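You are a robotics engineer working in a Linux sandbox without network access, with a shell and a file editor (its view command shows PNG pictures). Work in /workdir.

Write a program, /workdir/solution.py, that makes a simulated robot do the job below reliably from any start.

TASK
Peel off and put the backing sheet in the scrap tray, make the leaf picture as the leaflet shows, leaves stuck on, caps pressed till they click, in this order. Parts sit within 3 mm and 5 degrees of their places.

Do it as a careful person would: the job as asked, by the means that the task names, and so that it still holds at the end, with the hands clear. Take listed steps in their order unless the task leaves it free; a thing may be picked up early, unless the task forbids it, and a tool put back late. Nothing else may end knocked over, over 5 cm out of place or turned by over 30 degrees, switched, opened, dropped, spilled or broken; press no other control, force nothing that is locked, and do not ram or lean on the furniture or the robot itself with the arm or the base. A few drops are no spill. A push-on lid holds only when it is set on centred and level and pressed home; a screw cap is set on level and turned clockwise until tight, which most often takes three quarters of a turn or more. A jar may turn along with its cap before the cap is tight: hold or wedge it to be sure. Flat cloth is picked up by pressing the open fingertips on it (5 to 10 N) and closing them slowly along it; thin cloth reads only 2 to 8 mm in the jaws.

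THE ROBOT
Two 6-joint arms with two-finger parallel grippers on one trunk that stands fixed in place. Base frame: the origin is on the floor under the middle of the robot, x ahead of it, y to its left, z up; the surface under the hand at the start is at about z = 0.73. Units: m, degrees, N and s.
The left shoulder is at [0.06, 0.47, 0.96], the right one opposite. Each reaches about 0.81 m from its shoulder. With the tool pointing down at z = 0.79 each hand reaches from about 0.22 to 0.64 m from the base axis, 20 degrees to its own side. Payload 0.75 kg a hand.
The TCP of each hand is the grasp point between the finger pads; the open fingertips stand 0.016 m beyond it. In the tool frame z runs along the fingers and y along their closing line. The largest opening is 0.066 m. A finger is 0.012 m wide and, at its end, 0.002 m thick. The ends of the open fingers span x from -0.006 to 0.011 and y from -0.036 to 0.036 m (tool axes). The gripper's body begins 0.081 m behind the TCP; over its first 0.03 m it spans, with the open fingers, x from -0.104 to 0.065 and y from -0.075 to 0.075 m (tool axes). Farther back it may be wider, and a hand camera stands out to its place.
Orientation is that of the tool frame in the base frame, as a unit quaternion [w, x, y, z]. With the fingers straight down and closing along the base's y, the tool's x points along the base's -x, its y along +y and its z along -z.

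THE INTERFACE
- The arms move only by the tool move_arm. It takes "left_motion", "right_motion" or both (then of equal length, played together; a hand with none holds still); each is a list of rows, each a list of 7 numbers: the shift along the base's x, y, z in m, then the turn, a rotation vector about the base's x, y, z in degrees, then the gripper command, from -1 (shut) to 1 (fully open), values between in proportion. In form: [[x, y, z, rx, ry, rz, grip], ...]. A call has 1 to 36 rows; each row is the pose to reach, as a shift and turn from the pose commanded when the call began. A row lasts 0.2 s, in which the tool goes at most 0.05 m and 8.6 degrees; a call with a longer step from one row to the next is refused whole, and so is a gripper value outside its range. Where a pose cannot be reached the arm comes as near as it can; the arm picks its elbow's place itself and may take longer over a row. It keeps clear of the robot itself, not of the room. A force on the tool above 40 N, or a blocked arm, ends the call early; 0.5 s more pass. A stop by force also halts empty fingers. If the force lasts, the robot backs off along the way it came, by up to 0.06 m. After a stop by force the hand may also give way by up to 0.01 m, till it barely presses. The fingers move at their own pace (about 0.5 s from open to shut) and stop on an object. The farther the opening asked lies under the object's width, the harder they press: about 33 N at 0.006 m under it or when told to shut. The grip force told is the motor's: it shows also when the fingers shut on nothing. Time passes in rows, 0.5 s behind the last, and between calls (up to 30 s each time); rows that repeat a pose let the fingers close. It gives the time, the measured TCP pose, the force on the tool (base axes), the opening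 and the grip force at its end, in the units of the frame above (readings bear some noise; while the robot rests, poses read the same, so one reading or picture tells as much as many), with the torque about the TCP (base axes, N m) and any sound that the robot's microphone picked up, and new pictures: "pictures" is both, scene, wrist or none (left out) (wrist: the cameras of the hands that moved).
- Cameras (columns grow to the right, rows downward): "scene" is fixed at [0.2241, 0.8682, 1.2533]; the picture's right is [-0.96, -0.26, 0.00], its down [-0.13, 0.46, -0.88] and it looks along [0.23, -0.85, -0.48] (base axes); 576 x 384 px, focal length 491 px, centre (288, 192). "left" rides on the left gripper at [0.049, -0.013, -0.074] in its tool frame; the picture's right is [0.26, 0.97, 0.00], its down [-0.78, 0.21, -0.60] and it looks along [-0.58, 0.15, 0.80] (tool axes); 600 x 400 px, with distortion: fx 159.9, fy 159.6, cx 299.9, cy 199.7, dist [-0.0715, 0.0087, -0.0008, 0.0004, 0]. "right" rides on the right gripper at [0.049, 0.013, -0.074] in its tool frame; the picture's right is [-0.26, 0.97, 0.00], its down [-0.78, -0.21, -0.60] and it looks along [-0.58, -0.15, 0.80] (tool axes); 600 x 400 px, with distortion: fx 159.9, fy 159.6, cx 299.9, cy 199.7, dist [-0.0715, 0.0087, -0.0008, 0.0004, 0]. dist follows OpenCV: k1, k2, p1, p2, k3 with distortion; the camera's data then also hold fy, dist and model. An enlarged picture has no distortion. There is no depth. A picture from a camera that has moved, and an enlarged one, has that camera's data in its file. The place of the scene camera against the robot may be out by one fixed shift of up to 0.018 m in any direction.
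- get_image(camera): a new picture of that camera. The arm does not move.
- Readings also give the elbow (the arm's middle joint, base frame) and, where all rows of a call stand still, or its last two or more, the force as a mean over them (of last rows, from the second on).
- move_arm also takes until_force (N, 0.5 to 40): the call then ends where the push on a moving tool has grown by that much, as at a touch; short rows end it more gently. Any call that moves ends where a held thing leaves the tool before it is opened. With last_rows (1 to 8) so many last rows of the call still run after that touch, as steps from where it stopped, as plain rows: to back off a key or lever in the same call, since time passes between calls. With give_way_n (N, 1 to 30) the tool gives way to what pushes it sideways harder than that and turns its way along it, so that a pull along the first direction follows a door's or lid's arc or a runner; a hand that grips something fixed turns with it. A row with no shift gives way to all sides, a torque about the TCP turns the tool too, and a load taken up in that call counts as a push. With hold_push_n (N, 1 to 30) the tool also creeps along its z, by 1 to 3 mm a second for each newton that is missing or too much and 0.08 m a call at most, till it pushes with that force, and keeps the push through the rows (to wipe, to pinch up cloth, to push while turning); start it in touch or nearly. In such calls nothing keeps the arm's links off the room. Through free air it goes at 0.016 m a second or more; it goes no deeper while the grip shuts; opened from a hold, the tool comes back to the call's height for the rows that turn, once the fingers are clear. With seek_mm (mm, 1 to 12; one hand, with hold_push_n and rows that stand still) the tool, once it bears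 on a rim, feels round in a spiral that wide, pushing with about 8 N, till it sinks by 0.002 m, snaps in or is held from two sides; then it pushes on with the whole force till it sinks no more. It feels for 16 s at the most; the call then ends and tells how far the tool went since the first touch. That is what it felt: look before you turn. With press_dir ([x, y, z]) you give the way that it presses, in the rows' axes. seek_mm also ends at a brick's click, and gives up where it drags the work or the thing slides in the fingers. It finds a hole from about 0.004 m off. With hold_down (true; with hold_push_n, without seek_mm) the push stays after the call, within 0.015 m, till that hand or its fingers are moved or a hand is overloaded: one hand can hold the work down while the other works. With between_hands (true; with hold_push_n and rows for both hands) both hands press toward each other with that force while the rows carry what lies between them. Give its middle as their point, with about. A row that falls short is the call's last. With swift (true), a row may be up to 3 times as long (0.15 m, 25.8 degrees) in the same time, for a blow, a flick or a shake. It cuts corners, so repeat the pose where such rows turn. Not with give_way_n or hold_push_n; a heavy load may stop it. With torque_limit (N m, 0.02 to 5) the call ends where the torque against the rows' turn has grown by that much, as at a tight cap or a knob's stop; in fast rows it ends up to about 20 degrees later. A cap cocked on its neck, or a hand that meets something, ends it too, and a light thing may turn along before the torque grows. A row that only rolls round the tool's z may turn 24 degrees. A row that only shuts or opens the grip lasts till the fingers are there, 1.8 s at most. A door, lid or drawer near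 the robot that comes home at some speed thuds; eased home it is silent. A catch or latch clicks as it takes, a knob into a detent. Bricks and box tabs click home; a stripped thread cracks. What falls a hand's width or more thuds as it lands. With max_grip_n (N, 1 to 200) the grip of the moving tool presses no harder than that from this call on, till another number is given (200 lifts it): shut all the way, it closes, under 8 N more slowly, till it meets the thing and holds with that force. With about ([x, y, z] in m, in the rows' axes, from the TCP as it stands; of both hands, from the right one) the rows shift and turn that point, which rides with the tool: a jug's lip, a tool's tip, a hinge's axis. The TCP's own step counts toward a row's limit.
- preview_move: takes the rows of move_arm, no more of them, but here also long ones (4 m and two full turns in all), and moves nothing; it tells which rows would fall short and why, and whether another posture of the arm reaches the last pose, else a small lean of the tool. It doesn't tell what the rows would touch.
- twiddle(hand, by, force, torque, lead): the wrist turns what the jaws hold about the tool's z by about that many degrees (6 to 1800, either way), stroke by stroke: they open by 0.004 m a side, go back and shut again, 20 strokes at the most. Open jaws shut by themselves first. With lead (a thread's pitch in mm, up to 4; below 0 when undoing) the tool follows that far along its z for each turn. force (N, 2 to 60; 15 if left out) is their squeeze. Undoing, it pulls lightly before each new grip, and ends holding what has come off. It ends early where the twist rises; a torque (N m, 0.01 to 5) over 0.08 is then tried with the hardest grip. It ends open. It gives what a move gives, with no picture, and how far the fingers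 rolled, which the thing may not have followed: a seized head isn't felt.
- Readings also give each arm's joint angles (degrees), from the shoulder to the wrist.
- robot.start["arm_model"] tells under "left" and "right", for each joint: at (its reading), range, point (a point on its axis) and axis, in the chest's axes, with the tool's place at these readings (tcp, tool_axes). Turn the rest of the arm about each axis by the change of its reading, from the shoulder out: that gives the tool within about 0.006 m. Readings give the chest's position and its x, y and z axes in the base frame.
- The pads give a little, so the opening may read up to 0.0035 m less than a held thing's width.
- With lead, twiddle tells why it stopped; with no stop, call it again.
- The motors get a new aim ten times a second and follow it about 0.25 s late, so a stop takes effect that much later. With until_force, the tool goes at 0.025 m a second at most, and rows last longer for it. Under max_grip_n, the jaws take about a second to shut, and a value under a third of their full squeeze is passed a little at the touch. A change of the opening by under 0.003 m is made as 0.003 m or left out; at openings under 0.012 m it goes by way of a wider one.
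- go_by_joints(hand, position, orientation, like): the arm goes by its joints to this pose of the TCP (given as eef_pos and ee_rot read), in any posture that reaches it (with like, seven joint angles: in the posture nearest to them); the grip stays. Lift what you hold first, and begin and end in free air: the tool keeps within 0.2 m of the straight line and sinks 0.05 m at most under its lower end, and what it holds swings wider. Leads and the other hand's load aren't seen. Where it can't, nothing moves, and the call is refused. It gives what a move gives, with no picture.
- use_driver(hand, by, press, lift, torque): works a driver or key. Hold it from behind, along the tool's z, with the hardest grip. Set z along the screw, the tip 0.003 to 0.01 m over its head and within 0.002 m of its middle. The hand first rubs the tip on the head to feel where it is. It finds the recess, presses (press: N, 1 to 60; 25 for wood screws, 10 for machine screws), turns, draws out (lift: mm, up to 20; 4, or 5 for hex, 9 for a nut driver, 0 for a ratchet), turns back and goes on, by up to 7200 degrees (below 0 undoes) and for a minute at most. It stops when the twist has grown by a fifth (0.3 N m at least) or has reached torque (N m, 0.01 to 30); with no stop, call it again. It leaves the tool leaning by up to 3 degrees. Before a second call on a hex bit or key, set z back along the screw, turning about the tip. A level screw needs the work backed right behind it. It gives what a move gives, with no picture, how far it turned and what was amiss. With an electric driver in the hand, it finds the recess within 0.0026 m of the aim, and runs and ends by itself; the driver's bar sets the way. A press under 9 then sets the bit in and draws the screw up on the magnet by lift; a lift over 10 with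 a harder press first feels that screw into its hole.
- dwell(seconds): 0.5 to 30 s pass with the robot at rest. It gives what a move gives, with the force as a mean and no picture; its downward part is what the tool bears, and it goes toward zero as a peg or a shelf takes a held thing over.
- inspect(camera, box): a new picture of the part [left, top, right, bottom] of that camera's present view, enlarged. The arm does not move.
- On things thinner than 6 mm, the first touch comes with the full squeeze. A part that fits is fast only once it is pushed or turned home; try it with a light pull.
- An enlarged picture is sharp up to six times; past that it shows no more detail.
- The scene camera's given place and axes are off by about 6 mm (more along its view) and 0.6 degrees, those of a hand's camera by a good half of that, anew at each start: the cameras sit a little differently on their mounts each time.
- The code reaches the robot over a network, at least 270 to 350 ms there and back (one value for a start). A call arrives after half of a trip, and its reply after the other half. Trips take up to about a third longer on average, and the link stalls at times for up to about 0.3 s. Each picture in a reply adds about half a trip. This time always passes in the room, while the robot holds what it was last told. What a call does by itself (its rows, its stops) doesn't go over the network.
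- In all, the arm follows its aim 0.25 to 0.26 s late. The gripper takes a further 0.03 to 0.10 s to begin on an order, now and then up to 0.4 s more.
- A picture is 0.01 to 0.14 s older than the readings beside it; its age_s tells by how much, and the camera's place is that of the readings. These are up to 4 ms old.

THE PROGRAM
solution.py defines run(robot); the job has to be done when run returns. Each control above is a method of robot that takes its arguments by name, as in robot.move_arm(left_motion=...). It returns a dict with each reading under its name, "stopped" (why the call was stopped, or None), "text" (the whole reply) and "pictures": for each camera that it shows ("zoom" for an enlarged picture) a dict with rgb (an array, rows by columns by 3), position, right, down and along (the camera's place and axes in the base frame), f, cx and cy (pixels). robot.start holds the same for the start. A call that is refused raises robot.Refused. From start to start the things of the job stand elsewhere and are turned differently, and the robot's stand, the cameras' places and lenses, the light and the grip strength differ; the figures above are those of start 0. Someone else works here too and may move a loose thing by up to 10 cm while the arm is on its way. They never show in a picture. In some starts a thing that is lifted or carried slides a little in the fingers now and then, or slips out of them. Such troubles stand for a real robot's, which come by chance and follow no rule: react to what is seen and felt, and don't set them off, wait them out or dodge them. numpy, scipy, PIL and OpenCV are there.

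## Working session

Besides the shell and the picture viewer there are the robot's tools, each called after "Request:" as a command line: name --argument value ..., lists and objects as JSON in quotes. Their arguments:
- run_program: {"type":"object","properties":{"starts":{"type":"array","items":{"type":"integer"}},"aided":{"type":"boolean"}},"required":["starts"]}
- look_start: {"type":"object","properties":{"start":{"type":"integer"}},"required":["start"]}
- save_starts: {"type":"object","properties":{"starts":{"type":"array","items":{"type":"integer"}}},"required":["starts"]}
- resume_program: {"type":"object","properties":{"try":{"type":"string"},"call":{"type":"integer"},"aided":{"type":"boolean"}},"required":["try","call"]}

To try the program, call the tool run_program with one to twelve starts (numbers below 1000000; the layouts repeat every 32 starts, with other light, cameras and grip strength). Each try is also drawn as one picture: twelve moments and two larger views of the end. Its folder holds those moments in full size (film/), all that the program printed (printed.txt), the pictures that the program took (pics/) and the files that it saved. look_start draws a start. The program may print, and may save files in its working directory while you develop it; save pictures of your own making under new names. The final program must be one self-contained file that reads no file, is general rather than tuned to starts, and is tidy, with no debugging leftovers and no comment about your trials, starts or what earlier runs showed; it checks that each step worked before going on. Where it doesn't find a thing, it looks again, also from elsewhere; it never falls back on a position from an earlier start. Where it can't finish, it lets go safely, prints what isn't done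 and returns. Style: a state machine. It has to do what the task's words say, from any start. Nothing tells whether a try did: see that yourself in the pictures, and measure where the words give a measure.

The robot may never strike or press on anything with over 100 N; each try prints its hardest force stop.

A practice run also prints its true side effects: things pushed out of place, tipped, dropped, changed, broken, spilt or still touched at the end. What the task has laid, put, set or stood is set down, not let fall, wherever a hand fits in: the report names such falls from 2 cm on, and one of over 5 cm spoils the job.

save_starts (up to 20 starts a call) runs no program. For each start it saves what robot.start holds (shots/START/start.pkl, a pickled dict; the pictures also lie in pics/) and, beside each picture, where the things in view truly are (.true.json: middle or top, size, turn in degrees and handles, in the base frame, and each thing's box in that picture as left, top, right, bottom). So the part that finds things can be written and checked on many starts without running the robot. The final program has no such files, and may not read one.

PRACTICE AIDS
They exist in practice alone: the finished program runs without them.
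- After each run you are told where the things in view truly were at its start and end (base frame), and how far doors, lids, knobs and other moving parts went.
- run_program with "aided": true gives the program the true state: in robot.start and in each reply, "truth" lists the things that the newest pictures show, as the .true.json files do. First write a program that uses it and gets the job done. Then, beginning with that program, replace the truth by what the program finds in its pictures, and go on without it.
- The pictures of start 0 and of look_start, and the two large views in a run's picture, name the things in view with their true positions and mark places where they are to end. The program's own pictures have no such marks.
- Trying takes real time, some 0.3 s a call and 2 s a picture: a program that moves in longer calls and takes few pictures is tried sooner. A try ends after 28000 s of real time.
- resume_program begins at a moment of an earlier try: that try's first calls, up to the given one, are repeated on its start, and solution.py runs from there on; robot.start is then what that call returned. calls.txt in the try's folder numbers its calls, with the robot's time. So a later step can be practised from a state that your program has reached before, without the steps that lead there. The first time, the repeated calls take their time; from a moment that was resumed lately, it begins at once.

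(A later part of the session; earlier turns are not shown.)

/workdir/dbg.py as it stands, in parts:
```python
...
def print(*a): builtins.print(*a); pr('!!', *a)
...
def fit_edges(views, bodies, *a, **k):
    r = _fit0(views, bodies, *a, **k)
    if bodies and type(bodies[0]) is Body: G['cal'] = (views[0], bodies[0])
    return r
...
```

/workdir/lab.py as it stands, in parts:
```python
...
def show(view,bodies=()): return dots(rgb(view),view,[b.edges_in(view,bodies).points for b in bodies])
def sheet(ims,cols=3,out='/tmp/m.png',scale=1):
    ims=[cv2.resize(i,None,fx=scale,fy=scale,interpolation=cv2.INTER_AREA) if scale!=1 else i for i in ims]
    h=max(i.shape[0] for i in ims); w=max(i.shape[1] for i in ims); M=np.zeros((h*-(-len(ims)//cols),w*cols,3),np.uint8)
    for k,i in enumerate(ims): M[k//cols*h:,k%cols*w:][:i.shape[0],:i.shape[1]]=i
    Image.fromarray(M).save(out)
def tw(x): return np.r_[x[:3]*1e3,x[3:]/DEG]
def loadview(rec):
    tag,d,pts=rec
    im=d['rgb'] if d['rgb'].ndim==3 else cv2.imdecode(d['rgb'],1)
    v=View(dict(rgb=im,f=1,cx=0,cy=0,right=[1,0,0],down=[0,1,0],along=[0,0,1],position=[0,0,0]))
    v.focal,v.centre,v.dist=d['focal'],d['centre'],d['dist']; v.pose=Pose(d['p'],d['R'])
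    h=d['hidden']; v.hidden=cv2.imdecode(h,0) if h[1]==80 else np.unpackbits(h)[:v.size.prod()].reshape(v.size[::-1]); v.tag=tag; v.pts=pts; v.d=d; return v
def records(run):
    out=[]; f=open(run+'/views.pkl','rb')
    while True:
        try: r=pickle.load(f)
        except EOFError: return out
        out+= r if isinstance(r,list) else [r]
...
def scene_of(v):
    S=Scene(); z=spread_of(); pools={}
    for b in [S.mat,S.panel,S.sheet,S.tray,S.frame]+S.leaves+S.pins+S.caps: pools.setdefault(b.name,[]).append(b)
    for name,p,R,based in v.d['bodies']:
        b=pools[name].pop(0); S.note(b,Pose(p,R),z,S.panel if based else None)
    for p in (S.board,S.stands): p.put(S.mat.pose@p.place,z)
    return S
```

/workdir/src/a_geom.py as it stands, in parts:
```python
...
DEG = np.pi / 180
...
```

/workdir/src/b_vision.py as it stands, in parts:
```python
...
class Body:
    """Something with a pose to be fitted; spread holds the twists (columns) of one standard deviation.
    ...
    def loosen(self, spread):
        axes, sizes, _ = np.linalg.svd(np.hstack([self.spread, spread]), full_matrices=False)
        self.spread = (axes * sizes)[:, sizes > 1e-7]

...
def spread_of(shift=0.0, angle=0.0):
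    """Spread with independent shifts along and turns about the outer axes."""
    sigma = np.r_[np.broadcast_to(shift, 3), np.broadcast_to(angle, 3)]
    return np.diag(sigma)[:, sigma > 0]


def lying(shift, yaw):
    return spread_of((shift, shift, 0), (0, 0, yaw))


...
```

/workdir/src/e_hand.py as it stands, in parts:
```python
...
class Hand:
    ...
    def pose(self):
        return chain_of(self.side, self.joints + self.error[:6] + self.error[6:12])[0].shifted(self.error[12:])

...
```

```bash
cd /workdir; for s in 049_start161 049_start165 049_start175 049_start178 047_start168 047_start172 049_start171 049_start174; do echo "== $s"; for a in $(grep -n '!! Set' runs/$s/out.txt | cut -d: -f1); do grep -v -E "nudge|  start " <(head -$((a+1)) runs/$s/out.txt) | tail -12 | grep -v "find " | sed -E 's/(scr|bac|cap|mat)[0-9.]+\/[0-9]+ //g' | cut -c1-170; done; done
```

```text
== 049_start161
      look 86 l [ 0.2  0.5 -0.6  0.1 -0.   0.2] pan0.71/113 pin0.61/28 fra0.71/56 gre0.56/35 pur0.73/179 
      look 88 l [-0.  -0.  -0.2 -0.   0.   0. ] pan0.71/89 pin0.81/18 fra0.78/31 gre0.42/36 pur0.70/178 
    picked gap 0.049 [-0.4 -0.1  0.3  0.1  0.1 -0.1]
      look 90 l [-1.  -0.2 -0.1  0.1  0.3 -0. ] pan0.73/118 pin0.59/31 fra0.77/113 red0.65/41 gre0.67/40 ora0.79/95 pur0.61/84 H[-0.2  0.  -0.2  0.1 -0.3 -0.2]
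      look 92 l [-1.3 -0.2 -0.3  0.   0.2 -0.1] pan0.86/110 pin0.62/20 fra0.77/76 gre0.63/51 ora0.77/95 pur0.60/84 H[-0.   0.1 -0.1  0.3  0.  -0.1]
      look 94 l [-1.1  0.3 -0.7 -0.2 -0.  -0.5] pan0.79/128 pin0.44/22 fra0.78/108 red0.58/27 gre0.71/52 ora0.75/94 pur0.60/185 
    placed purple leaf 0.48 [-0.4  1.4 -0.5]
     press 12 [-0.3 -0.5  0.9  0.1 -0.2 -0.2] [-0.3, -0.7, 17.3]
      look 96 l [ 0.2 -0.4  0.3 -0.1 -0.1  0. ] pan0.88/140 pin0.39/35 fra0.78/116 red0.59/39 gre0.72/54 ora0.75/95 pur0.70/178 
    placed purple leaf 0.59 [-0.6  1.7 -0.6]
!! Setback: the purple leaf lies off its place
  BACK_OFF c328 t442.4 
== 049_start165
      look 68 l [ 0.1 -1.2  0.7 -0.3 -0.2 -0.1] pan0.91/119 red0.73/49 gre0.68/175 
    placed green leaf 0.08 [-0.2 -0.1 -0.4]
LAY_LEAF c230 t337.5 
  REACH_FOR c230 t337.5 orange leaf left cost 0.44 tilt 36>36 head -63>50 to [-162.  198.    5.] y121 l0
      look 70 l [ 0.2  1.  -0.4  0.   0.1  0.1] pan0.93/55 ora0.70/185 pur0.57/43 gre0.29/36 
      look 72 l [ 0.1 -0.6  0.4 -0.1 -0.1 -0.2] pan0.84/47 pur0.63/32 ora0.75/175 
      look 74 l [-0.1  0.1  0.3 -0.1 -0.1 -0.2] pan0.86/36 pur0.54/31 ora0.73/162 
    picked gap 0.0544 [ 0.8  0.3 -0.6  0.   0.8 -0.2]
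      look 76 l [ 1.2  0.5  2.   0.1 -0.5  0.2] pan0.90/48 fra0.64/167 ora0.12/77 H[0. 0. 0. 0. 0. 0.]
!! Setback: the orange leaf has shifted in the fingers
  BACK_OFF c256 t375.7 
  REACH_FOR c355 t525.4 purple leaf left cost 0.16 tilt 18>18 head -18>-32 to [-78.  -5.  12.] y-35 l0
      look 106 l [-0.2  1.2 -0.5  0.2  0.   0.1] pan0.75/136 fra0.71/112 pur0.74/181 gre0.56/39 ora0.55/29 
      look 108 l [ 0.8 -0.2  0.2 -0.1 -0.1 -0.1] pan0.67/107 fra0.67/57 gre0.47/32 pur0.71/175 
      look 110 l [ 0.1  0.7 -0.2  0.2  0.1  0.2] pan0.69/96 pin0.95/16 fra0.75/36 gre0.29/33 pur0.68/179 
    picked gap 0.0488 [0.5 0.2 0.9 0.1 0.3 0.4]
      look 112 l [-0.4  0.2  0.3  0.2  0.  -0.1] pan0.80/118 pin0.54/30 fra0.72/121 red0.52/36 gre0.63/39 ora0.76/96 pur0.66/83 H[-0.6 -0.2 -0.1 -0.4 -0.4 -0.4]
      look 114 l [ 0.1 -0.1 -0.3 -0.  -0.  -0. ] pan0.90/114 pin0.54/25 fra0.73/73 gre0.61/43 ora0.78/94 pur0.65/85 H[-0.6 -0.2 -0.2 -0.4 -0.3 -0.2]
      look 116 l [-0.1  0.2  0.2  0.1 -0.1  0. ] pan0.80/134 pin0.58/32 fra0.74/114 red0.65/27 gre0.70/49 ora0.77/93 pur0.62/179 
    placed purple leaf 0.60 [-0.9  1.6 -0.6]
!! Setback: the purple leaf lies off its place
  BACK_OFF c389 t570.4 
== 049_start175
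  REACH_FOR c288 t411.6 purple leaf left cost 0.15 tilt 18>18 head -8>-24 to [-76. -17.  12.] y-35 l0
      look 84 l [0.1 0.8 0.9 0.2 0.3 0.3] pan0.74/148 fra0.63/107 pur0.74/177 gre0.60/31 
      look 86 l [-0.3 -0.2 -0.1  0.   0.   0.1] pan0.59/109 fra0.67/60 gre0.51/34 pur0.74/177 
      look 88 l [ 0.5 -0.6  0.9 -0.1  0.1 -0.1] pan0.63/89 pin0.11/2 fra0.72/36 gre0.40/33 pur0.68/181 
    picked gap 0.0486 [ 0.1  1.6  0.2 -0.5  0.1 -0.5]
      look 90 l [-0.6  0.8 -0.9 -0.   0.3 -0. ] pan0.87/112 pin0.54/22 fra0.72/90 red0.64/30 gre0.52/51 ora0.75/94 pur0.66/83 H[ 0.1 -1.5 -0.1  0.1 -0.2  0.1]
      look 92 l [0.6 0.  1.3 0.  0.  0.1] pan0.89/101 fra0.62/59 gre0.61/37 ora0.76/92 pur0.70/82 H[ 0.1 -1.6 -0.1  0.4 -0.1  0.1]
      look 94 l [-0.2 -0.4  0.1 -0.1  0.1 -0. ] pan0.90/121 pin0.31/4 fra0.68/80 gre0.70/48 ora0.76/93 pur0.75/178 
    placed purple leaf 0.53 [-1.6  0.4 -0.5]
!! Setback: the purple leaf lies off its place
  BACK_OFF c326 t459.0 
== 049_start178
  REACH_FOR c236 t327.2 orange leaf left cost 0.08 tilt 0>0 head -6>-82 to [-81.  76.  12.] y39 l0
      look 70 l [-1.6  1.  -0.3  0.1  0.4 -0.3] pan0.88/32 fra0.84/247 ora0.66/194 
      look 72 l [ 0.2  0.4 -0.1  0.3 -0.2  0.1] pan0.90/30 fra0.78/228 ora0.68/201 
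      look 74 l [-1.1 -0.  -0.6  0.1  0.2  0. ] pan0.90/33 fra0.69/200 ora0.69/200 
    picked gap 0.0519 [ 0.7  1.2 -0.6 -0.1  0.5  0.4]
      look 76 l [ 0.8  1.1  0.9  0.2 -0.2  0.1] pan0.84/153 pin0.02/4 fra0.69/82 red0.67/109 gre0.45/27 ora0.67/93 H[-0.3 -0.8 -0.6  1.2 -0.3 -0.2]
      look 78 l [ 0.2 -0.4 -0.  -0.1 -0.1 -0. ] pan0.84/137 fra0.78/59 red0.74/71 ora0.64/93 H[-0.3 -0.7 -0.6  2.1  0.  -0.1]
      look 80 l [ 0.9  0.4  0.5  0.1 -0.3 -0. ] pan0.85/148 fra0.67/88 red0.79/64 gre0.63/35 ora0.70/200 
    placed orange leaf 0.68 [-1.6  1.2 -0.3]
!! Setback: the orange leaf lies off its place
  BACK_OFF c271 t373.7 
== 047_start168
  REACH_FOR c232 t352.0 purple leaf right cost 0.08 tilt 6>6 head 34>18 to [-82. -81.  12.] y-36 l0
      look 72 r [ 0.1 -0.1 -0.1  0.   0.1 -0.1] pan0.76/165 fra0.66/84 pur0.72/178 red0.67/32 ora0.71/52 
      look 74 r [ 0.  -0.1 -0.1 -0.1 -0.   0. ] pan0.75/145 fra0.65/74 red0.57/33 ora0.73/54 pur0.72/181 
      look 76 r [-0.1 -1.1 -0.4 -0.3  0.1 -0. ] pan0.71/127 fra0.66/68 red0.55/34 ora0.72/52 pur0.72/183 
    picked gap 0.0569 [-0.9  0.3  0.5 -0.3 -0.5 -0.1]
      look 78 r [-0.8 -0.6 -0.9 -0.1  0.2 -0.1] pan0.94/126 gre0.67/78 ora0.37/40 pur0.71/82 H[ 0.4 -0.3 -0.3 -0.2  0.1 -0.1]
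      look 80 r [ 0.1  0.  -0.1 -0.1  0.   0. ] pan0.94/118 red0.75/28 gre0.65/58 ora0.46/28 pur0.77/83 H[ 0.5 -0.4 -0.5 -0.3  0.4 -0.1]
      look 82 r [ 0.3  0.1 -0.2  0.1 -0.1  0. ] pan0.93/130 red0.61/35 gre0.77/60 ora0.51/39 pur0.69/184 
    placed purple leaf 0.72 [1.5 1.5 0.1]
!! Setback: the purple leaf lies off its place
  BACK_OFF c264 t397.1 
== 047_start172
  REACH_FOR c221 t327.5 purple leaf left cost 0.05 tilt 0>0 head -15>-29 to [-71. -15.  12.] y-35 l0
      look 72 l [-0.5  0.3 -0.9 -0.   0.1  0. ] pan0.85/104 fra0.75/89 pur0.71/182 gre0.69/41 
      look 74 l [-0.1 -0.1 -0.6 -0.  -0.   0.1] pan0.82/91 fra0.80/64 gre0.73/40 pur0.75/189 
      look 76 l [-0.3  0.9 -0.2  0.3  0.2  0.1] pan0.82/68 fra0.79/49 gre0.57/39 pur0.59/190 
    picked gap 0.049 [-0.6 -0.6 -0.2  0.  -0.2  0.1]
      look 78 l [ 0.8 -1.4  1.1 -0.2 -0.2 -0.1] pan0.91/156 pin0.45/22 fra0.74/151 gre0.72/75 ora0.63/122 pur0.67/86 H[ 0.7  0.8  0.1  0.5 -0.1  0.3]
      look 80 l [ 0.5 -0.5 -0.3 -0.1 -0.   0.1] pan0.71/139 pin0.64/29 fra0.78/113 gre0.70/48 ora0.69/113 pur0.64/87 H[ 0.6  0.9  0.3  0.9 -0.5  0.4]
      look 82 l [ 0.9 -0.6  0.3 -0.2 -0.3 -0.1] pan0.88/151 pin0.58/31 fra0.76/149 gre0.85/60 ora0.64/100 pur0.59/185 
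    placed purple leaf 0.55 [ 1.3 -1.   0.3]
!! Setback: the purple leaf lies off its place
  BACK_OFF c250 t368.1 
== 049_start171
    placed red leaf 0.20 [-0.4  0.4 -0.2]
LAY_LEAF c135 t209.1 
  REACH_FOR c135 t209.1 green leaf left cost 0.27 tilt 12>12 head 33>-7 to [  5. -77.  12.] y-26 l0
      look 44 l [-0.4 -1.4 -0.1 -0.6  0.1 -0.1] pan0.83/52 fra0.81/257 gre0.66/195 
      look 46 l [-0.7 -0.1 -0.2 -0.   0.3 -0.1] fra0.80/255 gre0.69/197 
      look 48 l [-0.2 -0.3 -0.4 -0.   0.   0. ] fra0.75/246 gre0.72/198 
    picked gap 0.0563 [-0.7 -0.4 -0.5  0.3 -0.   0.1]
      look 50 l [-0.4  1.2  1.   0.3  0.3  0.2] pan0.80/83 fra0.79/109 red0.61/105 gre0.21/91 H[0. 0. 0. 0. 0. 0.]
      look 52 l [-0.6  0.8 -1.   0.1  0.2  0.2] pan0.72/82 fra0.77/84 red0.63/96 gre0.12/86 H[0. 0. 0. 0. 0. 0.]
!! Setback: the green leaf has shifted in the fingers
  BACK_OFF c156 t240.7 
== 049_start174
      look 179 l [ 1.8  0.5  1.9 -0.3 -0.2  0.5] red0.60/31 gre0.58/37 ora0.52/97 pur0.68/92 fra0.87/74 
  SLID [5.8 9.9 0.  0.  0.  1.4] 
  REACH_FOR c612 t830.1 cap right cost 0.37 tilt 30>30 head -40>43 to [  31. -111.   20.] y41 l0
      look 181 r [ 0.3  0.5  0.3 -0.2 -0.   0. ] 
      look 183 r [ 0.   0.1 -0.2  0.1  0.1 -0.2] 
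      look 185 r [-0.1 -0.1 -0.2 -0.   0.   0. ] 
    picked gap 0.0141 [ 0.1  0.  -0.6 -0.1  0.2 -0.1]
      look 187 r [ 0.8  0.3 -1.1  0.  -0.2 -0. ] pin0.33/22 red0.47/31 gre0.36/92 fra0.30/32 H[-0.1 -0.1 -0.2 -0.   1.8  0. ]
      look 189 r [ 0.8  0.3  0.3  0.2  0.  -0.1] pin0.22/10 gre0.23/90 fra0.24/35 H[ 0.3 -0.  -1.2 -0.   1.5  0. ]
!! Setback: the panel doesn't show where it was
  BACK_OFF c638 t869.8 
```

```bash
cd /workdir; cat > c22.py <<'P'
import sys
from lab import *
run=glob.glob('runs/'+sys.argv[1])[0]; R=records(run); ims=[]
for i in eval(sys.argv[2]):
  for mode in ('as is','panel','cam+panel+frame'):
    V=[loadview(R[i-1]),loadview(R[i])]; S=scene_of(V[1]); held=[c for c in S.caps if c in S.known and c.base is None and c.pose.p[2]>.765]
    for c in held: S.known.remove(c)
    p0,f0=S.panel.pose,S.frame.local; cam=Body(V[0].pose,spread_of(.0001,.0001) if mode=='as is' else spread_of(.002,.5*DEG) if mode=='panel' else spread_of(.004,1.5*DEG)); c0=cam.pose
    if mode!='as is': S.panel.loosen(lying(.004,2*DEG))
    if mode=='cam+panel+frame': S.frame.loosen(spread_of(.0015,.7*DEG))
    fit_edges(V,S.known,cam,held,tries=60)
    print(i,mode,'cam',tw(cam.pose-c0),'panel',tw(S.panel.pose-p0)[[0,1,5]],'frame',tw(S.frame.local-f0),' '.join('%s%.2f/%d'%(b.name[:3],b.match,b.in_sight) for b in S.known if b.in_sight>9))
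    if mode!='panel': ims+=[cv2.resize(show(V[0],S.known)[:250,150:525],(600,400),interpolation=cv2.INTER_CUBIC),show(V[1],S.known)]
sheet(ims,4,scale=.8)
P
python c22.py 047_start169 "[182,194]"; cp /tmp/m.png /tmp/m1.png; python c22.py 049_start174 "[187,189]"
```

```text
182 as is cam [0.   0.01 0.01 0.   0.   0.  ] panel [0. 0. 0.] frame [-0.  0.  0.  0.  0. -0.] mat0.98/43 pin0.21/22 scr0.57/19 red0.15/36 gre0.36/80 fra0.00/39
182 panel cam [-0.18  0.    0.61  0.11  0.15  0.01] panel [ 0.56  1.42 -0.96] frame [ 0. -0.  0.  0.  0. -0.] mat0.95/43 pin0.67/22 scr0.53/19 red0.15/39 gre0.37/77 fra0.14/41
182 cam+panel+frame cam [ 0.07  0.1   0.76  0.07  0.25 -0.03] panel [ 0.21  1.2  -0.5 ] frame [ 0.52 -0.75 -0.9   0.18 -0.09  0.07] mat0.96/43 pin0.50/22 scr0.53/19 red0.17/45 gre0.38/81 fra0.70/40
194 as is cam [-0.  0.  0. -0.  0.  0.] panel [0. 0. 0.] frame [0. 0. 0. 0. 0. 0.] mat0.91/50 scr0.54/30 red0.27/29 gre0.46/74 ora0.24/16 fra0.35/48
194 panel cam [-0.37  0.14  0.08 -0.02 -0.03 -0.03] panel [-0.26  0.16 -0.05] frame [ 0.  0.  0.  0.  0. -0.] mat0.95/49 scr0.53/30 red0.26/29 gre0.47/74 ora0.25/16 fra0.34/48
194 cam+panel+frame cam [-0.24  0.1  -0.18 -0.04 -0.09 -0.04] panel [-0.83 -0.56  0.35] frame [ 0.6  -0.52 -0.85 -0.05 -0.16 -0.35] mat0.95/49 pin0.46/10 scr0.53/30 red0.28/34 gre0.52/76 ora0.59/15 fra0.82/48
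187 as is cam [ 0.  0. -0.  0.  0. -0.] panel [0. 0. 0.] frame [ 0.  0.  0.  0.  0. -0.] mat0.70/18 pin0.32/22 scr0.88/45 bac0.98/30 red0.48/30 gre0.36/92 fra0.30/32
187 panel cam [ 0.21  0.01  0.14  0.01  0.09 -0.02] panel [-0.45  0.83 -0.68] frame [ 0. -0. -0.  0.  0.  0.] mat0.69/18 pin0.16/21 scr0.89/45 bac0.98/30 red0.48/30 gre0.53/93 fra0.25/31
187 cam+panel+frame cam [ 0.12  0.01  0.02  0.01  0.03 -0.01] panel [-0.7   0.43 -0.27] frame [ 0.4  -0.71 -0.48  0.13 -0.03  0.02] mat0.70/18 pin0.08/21 scr0.89/45 bac0.98/30 red0.58/35 gre0.53/92 fra0.72/31
189 as is cam [ 0.01 -0.   -0.    0.    0.   -0.  ] panel [0. 0. 0.] frame [ 0. -0. -0.  0.  0.  0.] mat0.16/15 pin0.21/12 scr0.90/48 bac0.96/36 red0.36/19 gre0.20/90 fra0.25/35
189 panel cam [ 0.24  0.19  0.23 -0.24  0.26  0.1 ] panel [-0.85 -0.5  -1.03] frame [ 0. -0.  0.  0.  0.  0.] mat0.70/17 pin0.61/22 scr0.82/47 bac0.93/36 red0.34/20 gre0.24/90 fra0.72/34
189 cam+panel+frame cam [-0.12  0.26 -0.28 -0.29  0.02  0.08] panel [-1.17 -0.18 -1.12] frame [ 0.31 -0.35 -0.74 -0.04 -0.1   0.08] mat0.69/17 pin0.50/22 scr0.83/47 bac0.95/36 red0.40/18 gre0.41/86 fra0.84/35
```

View /tmp/m.png

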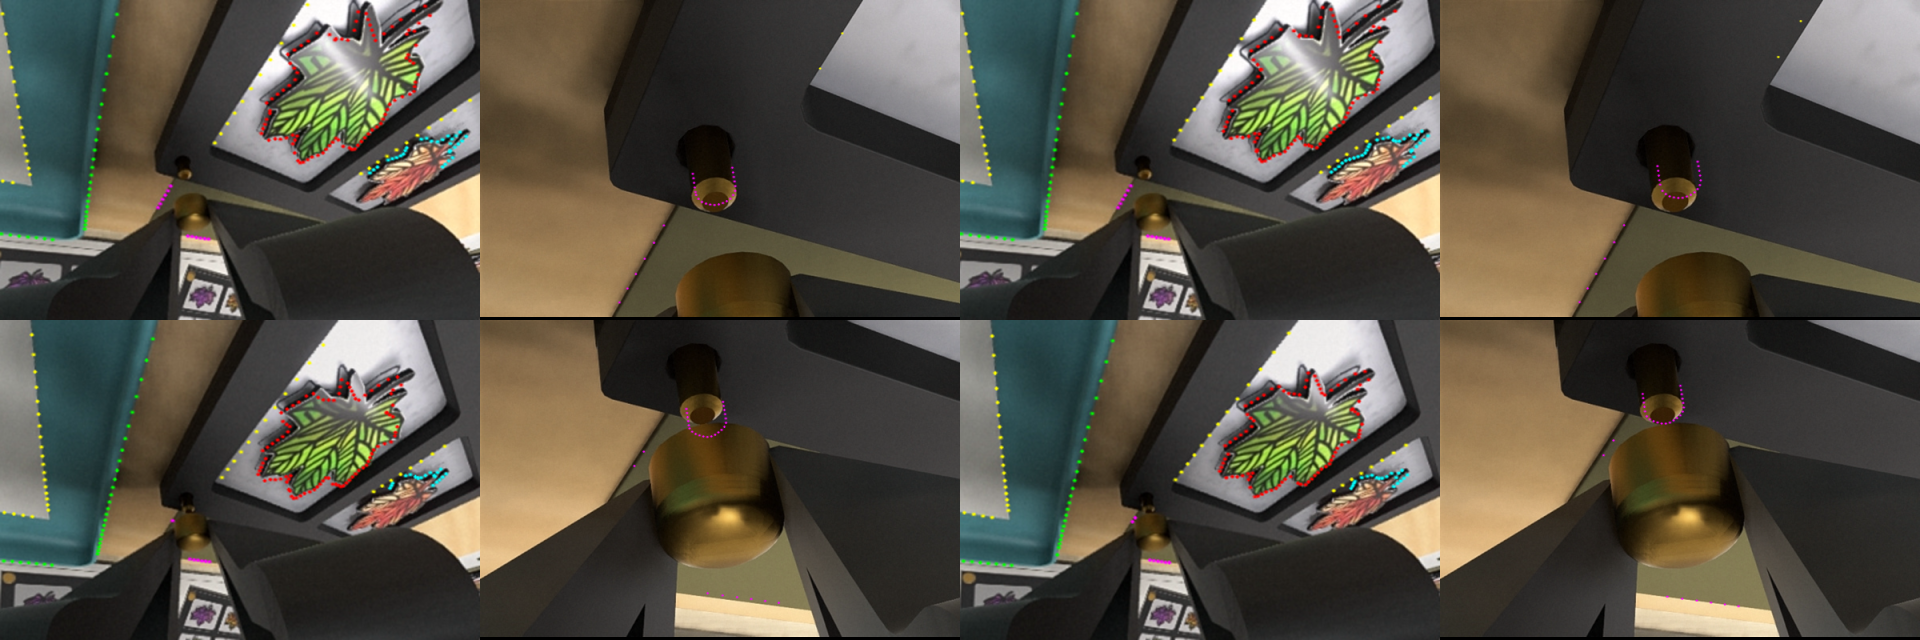

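```bash
cd /workdir; ls; cat build.sh; wc src/*.py solution.py
```

```text
__pycache__
build.sh
c1.py
c10.py
c11.py
c12.py
c13.py
c14.py
c15.py
c16.py
c17.py
c18.py
c19.py
c2.py
c20.py
c21.py
c22.py
c3.py
c4.py
c5.py
c6.py
c7.py
c8.py
c9.py
caps.py
dbg.py
ed.py
exp.py
lab.py
lg.sh
old
pics
res.py
runs
shots
solution.py
src
start0
t1.py
t2.py
tab.py
vv.py
#!/bin/bash
cd /workdir; python - "$@" <<'P'
import sys,glob
parts=[open(f).read().strip('\n') for f in sorted(glob.glob('src/[a-y]_*.py'))+sys.argv[1:]]
open('solution.py','w').write('\n\n\n'.join(parts)+'\n')
P
python -m py_compile solution.py
   172    679   5798 src/a_geom.py
   256   1602  13150 src/b_vision.py
    52    407   2953 src/c_grip.py
   449   2642  21432 src/d_parts.py
   245   1453  12374 src/e_hand.py
   239   1509  12509 src/f_scene.py
   159   1057   9033 src/g_plan.py
   297   1523  14379 src/h_worker.py
   249    978  11066 src/i_job.py
  2270  12825 110530 solution.py
  4388  24675 213224 total
```

```bash
cd /workdir; cp -r src old/src_ctx11; ./build.sh; wc solution.py; grep -n "open(\|pickle\|truth\|imwrite\|imread\|np.load\|np.save" solution.py; md5sum solution.py
```

```text
  2134  11850 102710 solution.py
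a2544bda001436dd45f3705f2c01b31d  solution.py
```

```bash
cd /workdir; sed -n 1,490p solution.py
```

```text
"""Makes the leaf picture: backing sheet to the tray, four leaves, the frame and four corner caps.

The hand cameras do all the seeing. Models of the parts are fitted to the edges in their pictures, together
with the errors of the arm that carries the camera, in a frame that is tied to the mat on the work board."""

from collections import Counter, namedtuple
from enum import Enum, auto
from functools import partial
from itertools import permutations, product

import cv2
import numpy as np
from scipy.ndimage import gaussian_filter, gaussian_filter1d, maximum_filter, uniform_filter
from scipy.optimize import linprog
from scipy.spatial.transform import Rotation

MM = 0.001
DEG = np.pi / 180
AHEAD, LEFT, UP = np.eye(3)


class Setback(Exception):
    """A step didn't work."""


# ---------------------------------------------------------------- geometry

def turn(vector):
    """Rotation matrices of rotation vectors (radians)."""
    return Rotation.from_rotvec(np.reshape(vector, (-1, 3))).as_matrix().reshape(*np.shape(vector), 3)


def turn_of(matrix):
    return Rotation.from_matrix(matrix).as_rotvec()


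def times(amounts, vector):
    return np.asarray(amounts, float)[..., None] * vector


def turned(matrix, vector):
    return np.einsum("...ij,...j->...i", matrix, vector)


def length(v):
    return np.linalg.norm(v, axis=-1)


def unit(v):
    return times(1 / np.maximum(length(v), 1e-12), v)


def wrap(angle, period=2 * np.pi):
    return (angle + period / 2) % period - period / 2


def bearing(v):
    return np.arctan2(v[..., 1], v[..., 0])


def along(angle):
    return times(np.cos(angle), AHEAD) + times(np.sin(angle), LEFT)


def lattice(xs, ys, z=0.0):
    return np.stack(np.broadcast_arrays(np.reshape(xs, (-1, 1)), ys, z), -1)


def lowest(costs):
    """The index of the least value in an array."""
    return np.unravel_index(np.argmin(costs), np.shape(costs))


class Pose:
    """A place and an orientation, or an array of them; a @ b composes, pose(points) transforms."""

    def __init__(self, p=(0, 0, 0), R=np.eye(3)):
        self.shape = np.broadcast_shapes(np.shape(p)[:-1], np.shape(R)[:-2])
        self.p = np.broadcast_to(np.asarray(p, float), (*self.shape, 3)).copy()
        self.R = np.broadcast_to(R, (*self.shape, 3, 3)).copy()

    @staticmethod
    def flat(point, yaw=0.0):
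        return Pose(point, turn(times(yaw, UP)))

    def __getitem__(self, index):
        index = index if isinstance(index, tuple) else (index,)
        return Pose(self.p[(*index, slice(None))], self.R[(*index, slice(None), slice(None))])

    def __matmul__(self, other):
        return Pose(self(other.p), self.R @ other.R)

    def __call__(self, points):
        return turned(self.R, points) + self.p

    def __sub__(self, other):
        """The shift and turn, in outer axes, that bring other here."""
        return np.r_[self.p - other.p, turn_of(self.R @ other.R.T)]

    def listed(self):
        return Pose(self.p.reshape(-1, 3), self.R.reshape(-1, 3, 3))

    def inverse(self):
        return Pose(-self.R.T @ self.p, self.R.T)

    def moved(self, twist):
        return Pose(self.p + twist[:3], turn(twist[3:]) @ self.R)

    def shifted(self, shift):
        return Pose(self.p + shift, self.R)

    def raised(self, height):
        return self.shifted(times(height, UP))

    def levelled(self, z):
        return Pose.flat(np.r_[self.p[:2], z], self.yaw)

    @property
    def yaw(self):
        return bearing(self.R[..., 0])

    @property
    def lean(self):
        """Angle between the z axis and the vertical."""
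        return np.arccos(np.clip(self.R[..., 2, 2], -1, 1))


# ---------------------------------------------------------------- the arm

SHOULDER = {"left": np.array([0.06, 0.47, 0.96]), "right": np.array([0.06, -0.47, 0.96])}
UPPER_ARM = np.array([0.06, 0.0, 0.3])
FOREARM = 0.3
HAND_LENGTH = 0.1998
POINTING_DOWN = np.diag([-1.0, 1.0, -1.0])


def tool_axes(heading, tilt=0.0):
    """Fingers down, closing line level, then leaning by tilt toward heading."""
    return turn(times(heading, UP)) @ turn(times(tilt, -LEFT)) @ POINTING_DOWN


def heading_of(tool):
    return bearing(np.cross(tool.R[..., 1], UP))


def tilt_of(tool):
    return np.arctan2((tool.R[..., 2] * along(heading_of(tool))).sum(-1), -tool.R[..., 2, 2])


def joints_of(side, tool):
    """Waist, shoulder, elbow and the three wrist angles that give a tool pose."""
    wrist = tool.p - HAND_LENGTH * tool.R[..., 2] - SHOULDER[side]
    upper = length(UPPER_ARM)
    span = np.clip(length(wrist), 0.05, upper + FOREARM - 1e-7)
    line = np.arctan2(length(wrist[..., :2]), wrist[..., 2])
    at_shoulder = np.arccos((upper ** 2 + span ** 2 - FOREARM ** 2) / (2 * upper * span))
    forearm = line + np.arccos((FOREARM ** 2 + span ** 2 - upper ** 2) / (2 * FOREARM * span))
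    shoulder = line - at_shoulder - np.arctan2(UPPER_ARM[0], UPPER_ARM[2])
    m = turn(times(forearm, -LEFT)) @ turn(times(bearing(wrist), -UP)) @ tool.R
    return np.stack([bearing(wrist), shoulder, forearm - shoulder, bearing(m[..., 2]),
                     np.arccos(np.clip(m[..., 2, 2], -1, 1)), np.arctan2(m[..., 2, 1], -m[..., 2, 0])], -1)


def chain_of(side, joints):
    """Tool pose at these joint angles, and the twist of the tool (rows) per radian of each joint (columns)."""
    links = (0 * UP, UPPER_ARM, FOREARM * UP, 0 * UP, 0 * UP, HAND_LENGTH * UP)
    point, axes, hinges = SHOULDER[side], np.eye(3), []
    for angle, axis, link in zip(np.moveaxis(joints, -1, 0), (UP, LEFT, LEFT, UP, LEFT, UP), links):
        axes = axes @ turn(times(angle, axis))
        hinges.append((point, axes @ axis))
        point = point + axes @ link
    return Pose(point, axes), np.stack([np.concatenate([np.cross(a, point - p), a], -1) for p, a in hinges], -1)


# ---------------------------------------------------------------- pictures

def disc(radius):
    return cv2.getStructuringElement(cv2.MORPH_ELLIPSE, (2 * radius + 1,) * 2)


class View:
    """One picture with its lens; pose is the camera's (x right, y down, z along).

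    Colours have a fourth channel, blue against red, which shadows leave alone."""

    def __init__(self, picture):
        rgb = picture["rgb"].astype(np.float32)
        self.colour = np.dstack([rgb, np.minimum(150 * (rgb[..., 2] + 6) / (rgb[..., 0] + 6), 255)])
        self.focal = np.array([picture["f"], picture.get("fy", picture["f"])], float)
        self.centre = np.array([picture["cx"], picture["cy"]], float) - 0.5
        self.dist = np.array(picture.get("dist", np.zeros(5)), float)
        self.size = np.array(rgb.shape[1::-1])
        u, _, v = np.linalg.svd(np.array([picture["right"], picture["down"], picture["along"]]).T)
        self.pose = self.told = Pose(picture["position"], u @ v)
        self.hidden = np.zeros(rgb.shape[:2], np.uint8)

    def project(self, points):
        local = (points - self.pose.p) @ self.pose.R
        z = np.maximum(local[..., 2], np.maximum(length(local[..., :2]) / 3.2, 1e-6))
        x, y = local[..., 0] / z, local[..., 1] / z
        k1, k2, p1, p2, k3 = self.dist
        r2 = x * x + y * y
        k = 1 + r2 * (k1 + r2 * (k2 + r2 * k3))
        return np.stack([x * k + 2 * p1 * x * y + p2 * (r2 + 2 * x * x),
                         y * k + 2 * p2 * x * y + p1 * (r2 + 2 * y * y)], -1) * self.focal + self.centre

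    def shows(self, pixels, margin=3):
        inside = np.all((pixels >= margin) & (pixels <= self.size - 1 - margin), axis=-1)
        at = np.clip(pixels, 0, self.size - 1).astype(int)
        return inside & (self.hidden[at[..., 1], at[..., 0]] == 0)

    def sample(self, pixels, speck=0):
        """Colours at a grid of pixels, with light specks up to this many pixels wide taken out."""
        brush = disc(min(int(speck / 2), 15))
        at = pixels.astype(np.float32)
        return cv2.remap(cv2.morphologyEx(self.colour, cv2.MORPH_OPEN, brush), at[..., 0], at[..., 1],
                         cv2.INTER_LINEAR, borderMode=cv2.BORDER_REPLICATE)

    def from_above(self, centre, half, cell):
        """A level square of points round the centre, their colours, and which of them are in sight."""
        run = np.arange(-half, half, cell)
        points = centre + lattice(run, run)
        pixels = self.project(points)
        return points, self.sample(pixels), self.shows(pixels)

    def hide(self, corners, margin=0.002):
        """Masks the convex body with these corners."""
        shares = np.linspace(0, 1, 7)[:, None, None, None]
        pixels = self.project(corners[:, None] * shares + corners * (1 - shares)).reshape(-1, 2)
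        hull = cv2.convexHull(np.clip(pixels, -3000, 3000).astype(np.int32))
        cv2.fillConvexPoly(self.hidden, hull, 1)
        width = 2 * margin * self.focal[0] / max(length(corners - self.pose.p).mean(), 0.08)
        cv2.polylines(self.hidden, [hull], True, 1, max(1, int(width)))


class Edges:
    """Points on a body's edges, with their direction and outward side."""

    def __init__(self, points, tangents, outward):
        self.points = np.reshape(points, (-1, 3))
        self.tangents, self.outward = (np.broadcast_to(a, self.points.shape) for a in (tangents, outward))

    @staticmethod
    def joined(pieces):
        return Edges(*map(np.vstack, zip(*((e.points, e.tangents, e.outward) for e in pieces))))

    def __len__(self):
        return len(self.points)

    def __getitem__(self, keep):
        return Edges(self.points[keep], self.tangents[keep], self.outward[keep])

    def placed(self, pose):
        return Edges(pose(self.points), self.tangents @ pose.R.T, self.outward @ pose.R.T)


class Body:
    """Something with a pose to be fitted; spread holds the twists (columns) of one standard deviation.

    It may ride on a base. Its colour, weighted by a row of contrast, grows outward across its edges.
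    Light markings on it are up to speck wide."""

    half, speck = 0.1, 0.0
    contrast = np.array([[0.4, 0.4, 0.2, 0.0]])

    def __init__(self, pose=None, spread=np.zeros((6, 0)), outline=None):
        self.base, self.local, self.spread, self.outline = None, pose, spread, outline
        self.support, self.in_sight = 0.0, 0

    @property
    def pose(self):
        return self.base.pose @ self.local if self.base else self.local

    @pose.setter
    def pose(self, pose):
        self.local = self.base.pose.inverse() @ pose if self.base else pose

    @property
    def match(self):
        """The share of the edges in sight that the last fit found."""
        return self.support / max(self.in_sight, 12)

    def put(self, pose, spread, base=None):
        self.base = base
        self.pose, self.spread = pose, spread

    def loosen(self, spread):
        axes, sizes, _ = np.linalg.svd(np.hstack([self.spread, spread]), full_matrices=False)
        self.spread = (axes * sizes)[:, sizes > 1e-7]

    def silhouette(self, eye):
        """Its edges as seen from the eye, both in its own frame."""
        return self.outline

    def covers(self, points, eye):
        """Which of the points it hides from the eye."""
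        return np.zeros(len(points), bool)

    def edges_in(self, view, others=()):
        """The edges that show in the view, no more than one to a few pixels."""
        edges = self.silhouette(self.pose.inverse()(view.pose.p)).placed(self.pose)
        pixels = view.project(edges.points)
        large = self.half * view.focal[0] > 8 * length(self.pose.p - view.pose.p)
        apart = np.isin(np.arange(len(edges)), np.unique(pixels // 3 @ [1, 10000], return_index=True)[1])
        edges = edges[view.shows(pixels) & apart & large]
        for other in others:
            if other is not self and len(edges):
                edges = edges[~other.covers(edges.points, view.pose.p)]
        return edges


def spread_of(shift=0.0, angle=0.0):
    """Spread with independent shifts along and turns about the outer axes."""
    sigma = np.r_[np.broadcast_to(shift, 3), np.broadcast_to(angle, 3)]
    return np.diag(sigma)[:, sigma > 0]


def lying(shift, yaw):
    return spread_of((shift, shift, 0), (0, 0, yaw))


def edge_candidates(view, pixels, normals, contrast, reach, speck):
    """The four best steps in colour along each normal: their offsets (pixels) and strengths (0 to 1)."""
    offsets = np.arange(-reach - 3, reach + 3.01, 0.5)
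    line = pixels[:, None] + offsets[:, None] * normals[:, None]
    aside = 1.2 * np.c_[-normals[:, 1], normals[:, 0]][:, None]
    colours = sum(np.split(view.sample(np.vstack([line - aside, line, line + aside]), speck), 3)) / 3
    slope = 6 * gaussian_filter1d(colours, 1.8, axis=1, order=1)
    step = (slope @ contrast.T).max(-1)
    strength = (slope / (gaussian_filter1d(colours, 3.0, axis=1) + 12) @ contrast.T).max(-1)[:, 6:-6]
    before, here, after = step[:, 5:-7], step[:, 6:-6], step[:, 7:-5]
    peak = (here >= before) & (here > after) & (here > 4) & view.shows(line[:, 6:-6], 1)
    where = offsets[6:-6] + 0.25 * (before - after) / np.minimum(before - 2 * here + after, -1e-6)
    strength = np.where(peak & (strength > 0.08), strength, 0)
    best = np.argsort(-strength, axis=1)[:, :4]
    strength = np.take_along_axis(strength, best, 1)
    return np.take_along_axis(where, best, 1), np.minimum(strength / np.maximum(0.3, 0.6 * strength[:, :1]), 1)


def fit_edges(views, bodies, carrier=None, screens=(), tries=16):
    """Moves the bodies, and the carrier of the cameras, till their edges lie on those in the views.

    Their poses and spreads are the prior and become the result; screens only hide. Returns the coordinates
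    of the carrier's correction along its prior spread, and their covariance."""
    carrier = carrier or Body(Pose())
    everyone = [carrier] + sorted(bodies, key=lambda body: body.base is not None)
    priors = [body.local for body in everyone]
    mounts = [carrier.pose.inverse() @ view.pose for view in views]
    ends = np.cumsum([0] + [body.spread.shape[1] for body in everyone])
    slots = {body: slice(a, b) for body, a, b in zip(everyone, ends, ends[1:])}
    z, covariance = np.zeros(ends[-1]), np.eye(ends[-1])
    rng = np.random.default_rng(0)

    def measure(view, body, edges, narrowing):
        pixels = view.project(edges.points)
        per_metre = np.stack([view.project(edges.points + 1e-5 * e) - pixels for e in np.eye(3)], -1) / 1e-5
        normals = unit(turned(per_metre, edges.tangents))[:, ::-1] * [1, -1]
        normals *= np.sign((normals * turned(per_metre, edges.outward)).sum(1) + 1e-12)[:, None]
        pull = np.einsum("ni,nij->nj", normals, per_metre)
        rows = np.zeros((len(edges), len(z)))
        for mover, sign in ((carrier, -1), (body, 1), (body.base, 1)):
            if mover in slots:
                rows[:, slots[mover]] = sign * np.c_[pull, np.cross(edges.points - mover.pose.p, pull)] @ mover.spread
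        reach = np.clip(2.5 * narrowing * length(rows), 3, 70)
        where, strength = edge_candidates(view, pixels, normals, body.contrast, int(reach.max()),
                                          body.speck * np.median(length(pull)))
        grain = np.maximum(np.clip(view.focal[0] / 700, 0.7, 1.3), length(pull) * (0.0002 + body.speck / 10))
        owner = np.full(len(edges), everyone.index(body))
        return rows, where, strength * (np.abs(where) <= reach[:, None]), reach, grain, owner

    def descend(step):
        for share in (1 / 3, 1 / 4, 1 / 6, 1 / 9, 1 / 14, 1 / 24, 0, 0):
            scale = np.maximum(reach * share, grain)
            fits = strength / (1 + ((where - (rows @ step)[:, None]) / scale[:, None]) ** 2) ** 2
            weighted = rows.T * (fits.max(1) / scale ** 2 / 2)
            information = weighted @ rows + np.eye(len(z))
            step = np.linalg.solve(information, weighted @ where[np.arange(len(rows)), fits.argmax(1)] - z)
        return fits.max(1).sum() - 0.5 * (z + step) @ (z + step), step, information, fits.max(1)

    for body in bodies:
        body.support, body.in_sight = 0.0, 0
    for narrowing in (1.0, 0.25, 0.0):
        seen = [(view, body, body.edges_in(view, [*bodies, *screens])) for view in views for body in bodies]
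        found = [measure(view, body, edges, narrowing) for view, body, edges in seen if len(edges)]
        if not found:
            break
        rows, where, strength, reach, grain, owner = map(np.concatenate, zip(*found))
        starts = [0 * z] + [0.9 * rng.normal(size=len(z)) for _ in range(tries * (narrowing == 1))]
        _, step, information, fits = max(map(descend, starts), key=lambda result: result[0])
        z, covariance = z + step, np.linalg.inv(information)
        for index, (body, prior) in enumerate(zip(everyone, priors)):
            body.local = prior
            body.pose = body.pose.moved(body.spread @ z[slots[body]])
            body.support, body.in_sight = fits[owner == index].sum(), (owner == index).sum()
        for view, mount in zip(views, mounts):
            view.pose = carrier.pose @ mount
    for body, slot in slots.items():
        body.spread = body.spread @ np.linalg.cholesky(covariance[slot, slot])
    return z[slots[carrier]], covariance[slots[carrier], slots[carrier]]


def peaks(scores, width, least, count):
    """Indices of the highest local maxima."""
    tops = np.argwhere((scores == maximum_filter(scores, width)) & (scores > least))
    return sorted(map(tuple, tops), key=lambda index: -scores[index])[:count]


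def search(view, bodies, centre, half, count=3):
    """The likeliest poses, near the centre and on its level, of flat bodies that lie on top of each other."""
    cell, border = bodies[0].half / 28, 42
    points, colours, seen = view.from_above(centre, half + border * cell, cell)
    colours = gaussian_filter(colours, (0.8, 0.8, 0))
    yaws = np.arange(0, bodies[0].symmetry, 5 * DEG)
    size = len(points) - 2 * border
    scores = np.zeros((len(yaws), size, size), np.float32)
    for body in bodies:
        slopes = np.stack(np.gradient(colours, axis=(0, 1))) / (colours + 12) @ body.contrast.T
        steepness = np.hypot(*slopes) + 1e-6
        weight = np.minimum(steepness / 0.1, 1) * seen[..., None]
        responses = [gaussian_filter(maximum_filter((weight * np.maximum(
            np.tensordot(along(way)[:2], slopes, 1) / steepness, 0) ** 6).max(-1), 2), 0.7)
            for way in np.arange(24) * 15 * DEG]
        outline = body.outline[::len(body.outline) // 120 + 1]
        for score, yaw in zip(scores, yaws):
            edges = outline.placed(Pose.flat(0 * UP, yaw))
            ways = np.round(bearing(edges.outward) / (15 * DEG)).astype(int) % 24
            for way, (i, j) in zip(ways, np.round(edges.points[:, :2] / cell).astype(int) + border):
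                score += responses[way][i:i + size, j:j + size] / len(edges) / len(bodies)
    return [Pose.flat(points[i + border, j + border], wrap(yaws[k], bodies[0].symmetry))
            for k, i, j in peaks(scores, (5, 15, 15), 0.2, count)]


# ---------------------------------------------------------------- the gripper

OPENING = 0.066
FINGER_TIP = np.array([0.0034, 0.0, 0.016])
PAD = np.array([(0.0215, 0, -0.046), (0.0082, 0, 0.016), (-0.0014, 0, 0.016), (-0.023, 0, -0.046)])


def finger_edges(gap):
    """The edges of both fingertips that stand against the background, in the tool frame."""
    front, back = PAD[1:3] + LEFT * gap / 2
    lines = ((front, back - front, (0, -1, 1), np.linspace(0.2, 0.8, 6)),
             (back, 0.03 * np.array([-0.345, 0.093, -1]), (-0.5, -1, 0), np.linspace(0.1, 1, 12)),
             (front + LEFT * 0.0022, 0.03 * np.array([0.207, 0.424, -1]), (1, 0.5, 0.5), np.linspace(0.08, 0.8, 12)))
    return Edges.joined(Edges((start + times(shares, run) + 0.00012 * unit(outward)) * mirror, unit(run) * mirror,
                              unit(outward) * mirror)
                        for start, run, outward, shares in lines for mirror in ([1, 1, 1], [1, -1, 1]))


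def finger_solids(gap):
    """Convex pieces that cover both fingers, in the tool frame."""
    blade = [(0.0082, 0, 0.016), (0.0082, 0.0022, 0.016), (-0.0014, 0, 0.016), (-0.0014, 0.0022, 0.016),
             (0.0215, 0.003, -0.046), (0.0215, 0.029, -0.046), (-0.023, 0.006, -0.046), (-0.023, 0.029, -0.046)]
    root = [(x, y, z) for x, z in ((0.018, -0.033), (0.0275, -0.038), (0.031, -0.048), (0.022, -0.072),
                                   (-0.028, -0.072), (-0.022, -0.043)) for y in (0.003, 0.03)]
    return [(piece + LEFT * gap / 2) * [1, side, 1] for piece in (blade, root) for side in (1, -1)]


def gripper_points(gap):
    """Points on the ends of the open fingers and under the far edge of the gripper's body, in the tool frame."""
    return np.array([(PAD[tip] + share * (PAD[root] - PAD[tip]) + LEFT * (gap / 2 + out)) * [1, side, 1]
                     for tip, root in ((1, 0), (2, 3)) for side in (1, -1)
                     for share, out in ((0, -0.003), (0, 0.0022), (0.1, 0.005), (0.25, 0.009), (0.45, 0.014))]
                    + [(-0.104, y, -0.076) for y in np.linspace(-0.07, 0.07, 11)])


def tips_at(point, heading, tilt=0.0):
    """The tool pose that puts the middle of the fingertips at the point."""
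    return Pose(point, tool_axes(heading, tilt)) @ Pose(-FINGER_TIP)


def pad_point(tilt, depth):
    """The middle of the pads, in the tool frame, on the level that lies this far above their lowest corner."""
    axes = tool_axes(0, tilt)
    x, _, z = axes @ PAD.T
    low, level = z.argmin(), z.min() + depth
    return axes.T @ [(np.interp(level, z[low::-1], x[low::-1]) + np.interp(level, z[low:], x[low:])) / 2, 0, level]


def pads_at(point, heading, tilts, depth):
    """Tool poses that centre the pads on the point, with their lowest corner this far under it."""
    middles = np.reshape([pad_point(tilt, depth) for tilt in np.ravel(tilts)], (*np.shape(tilts), 3))
    return Pose(point, tool_axes(heading, tilts)) @ Pose(-middles)


# ---------------------------------------------------------------- the parts

TABLE_Z = 0.730
BOARD_Z = 0.739
```

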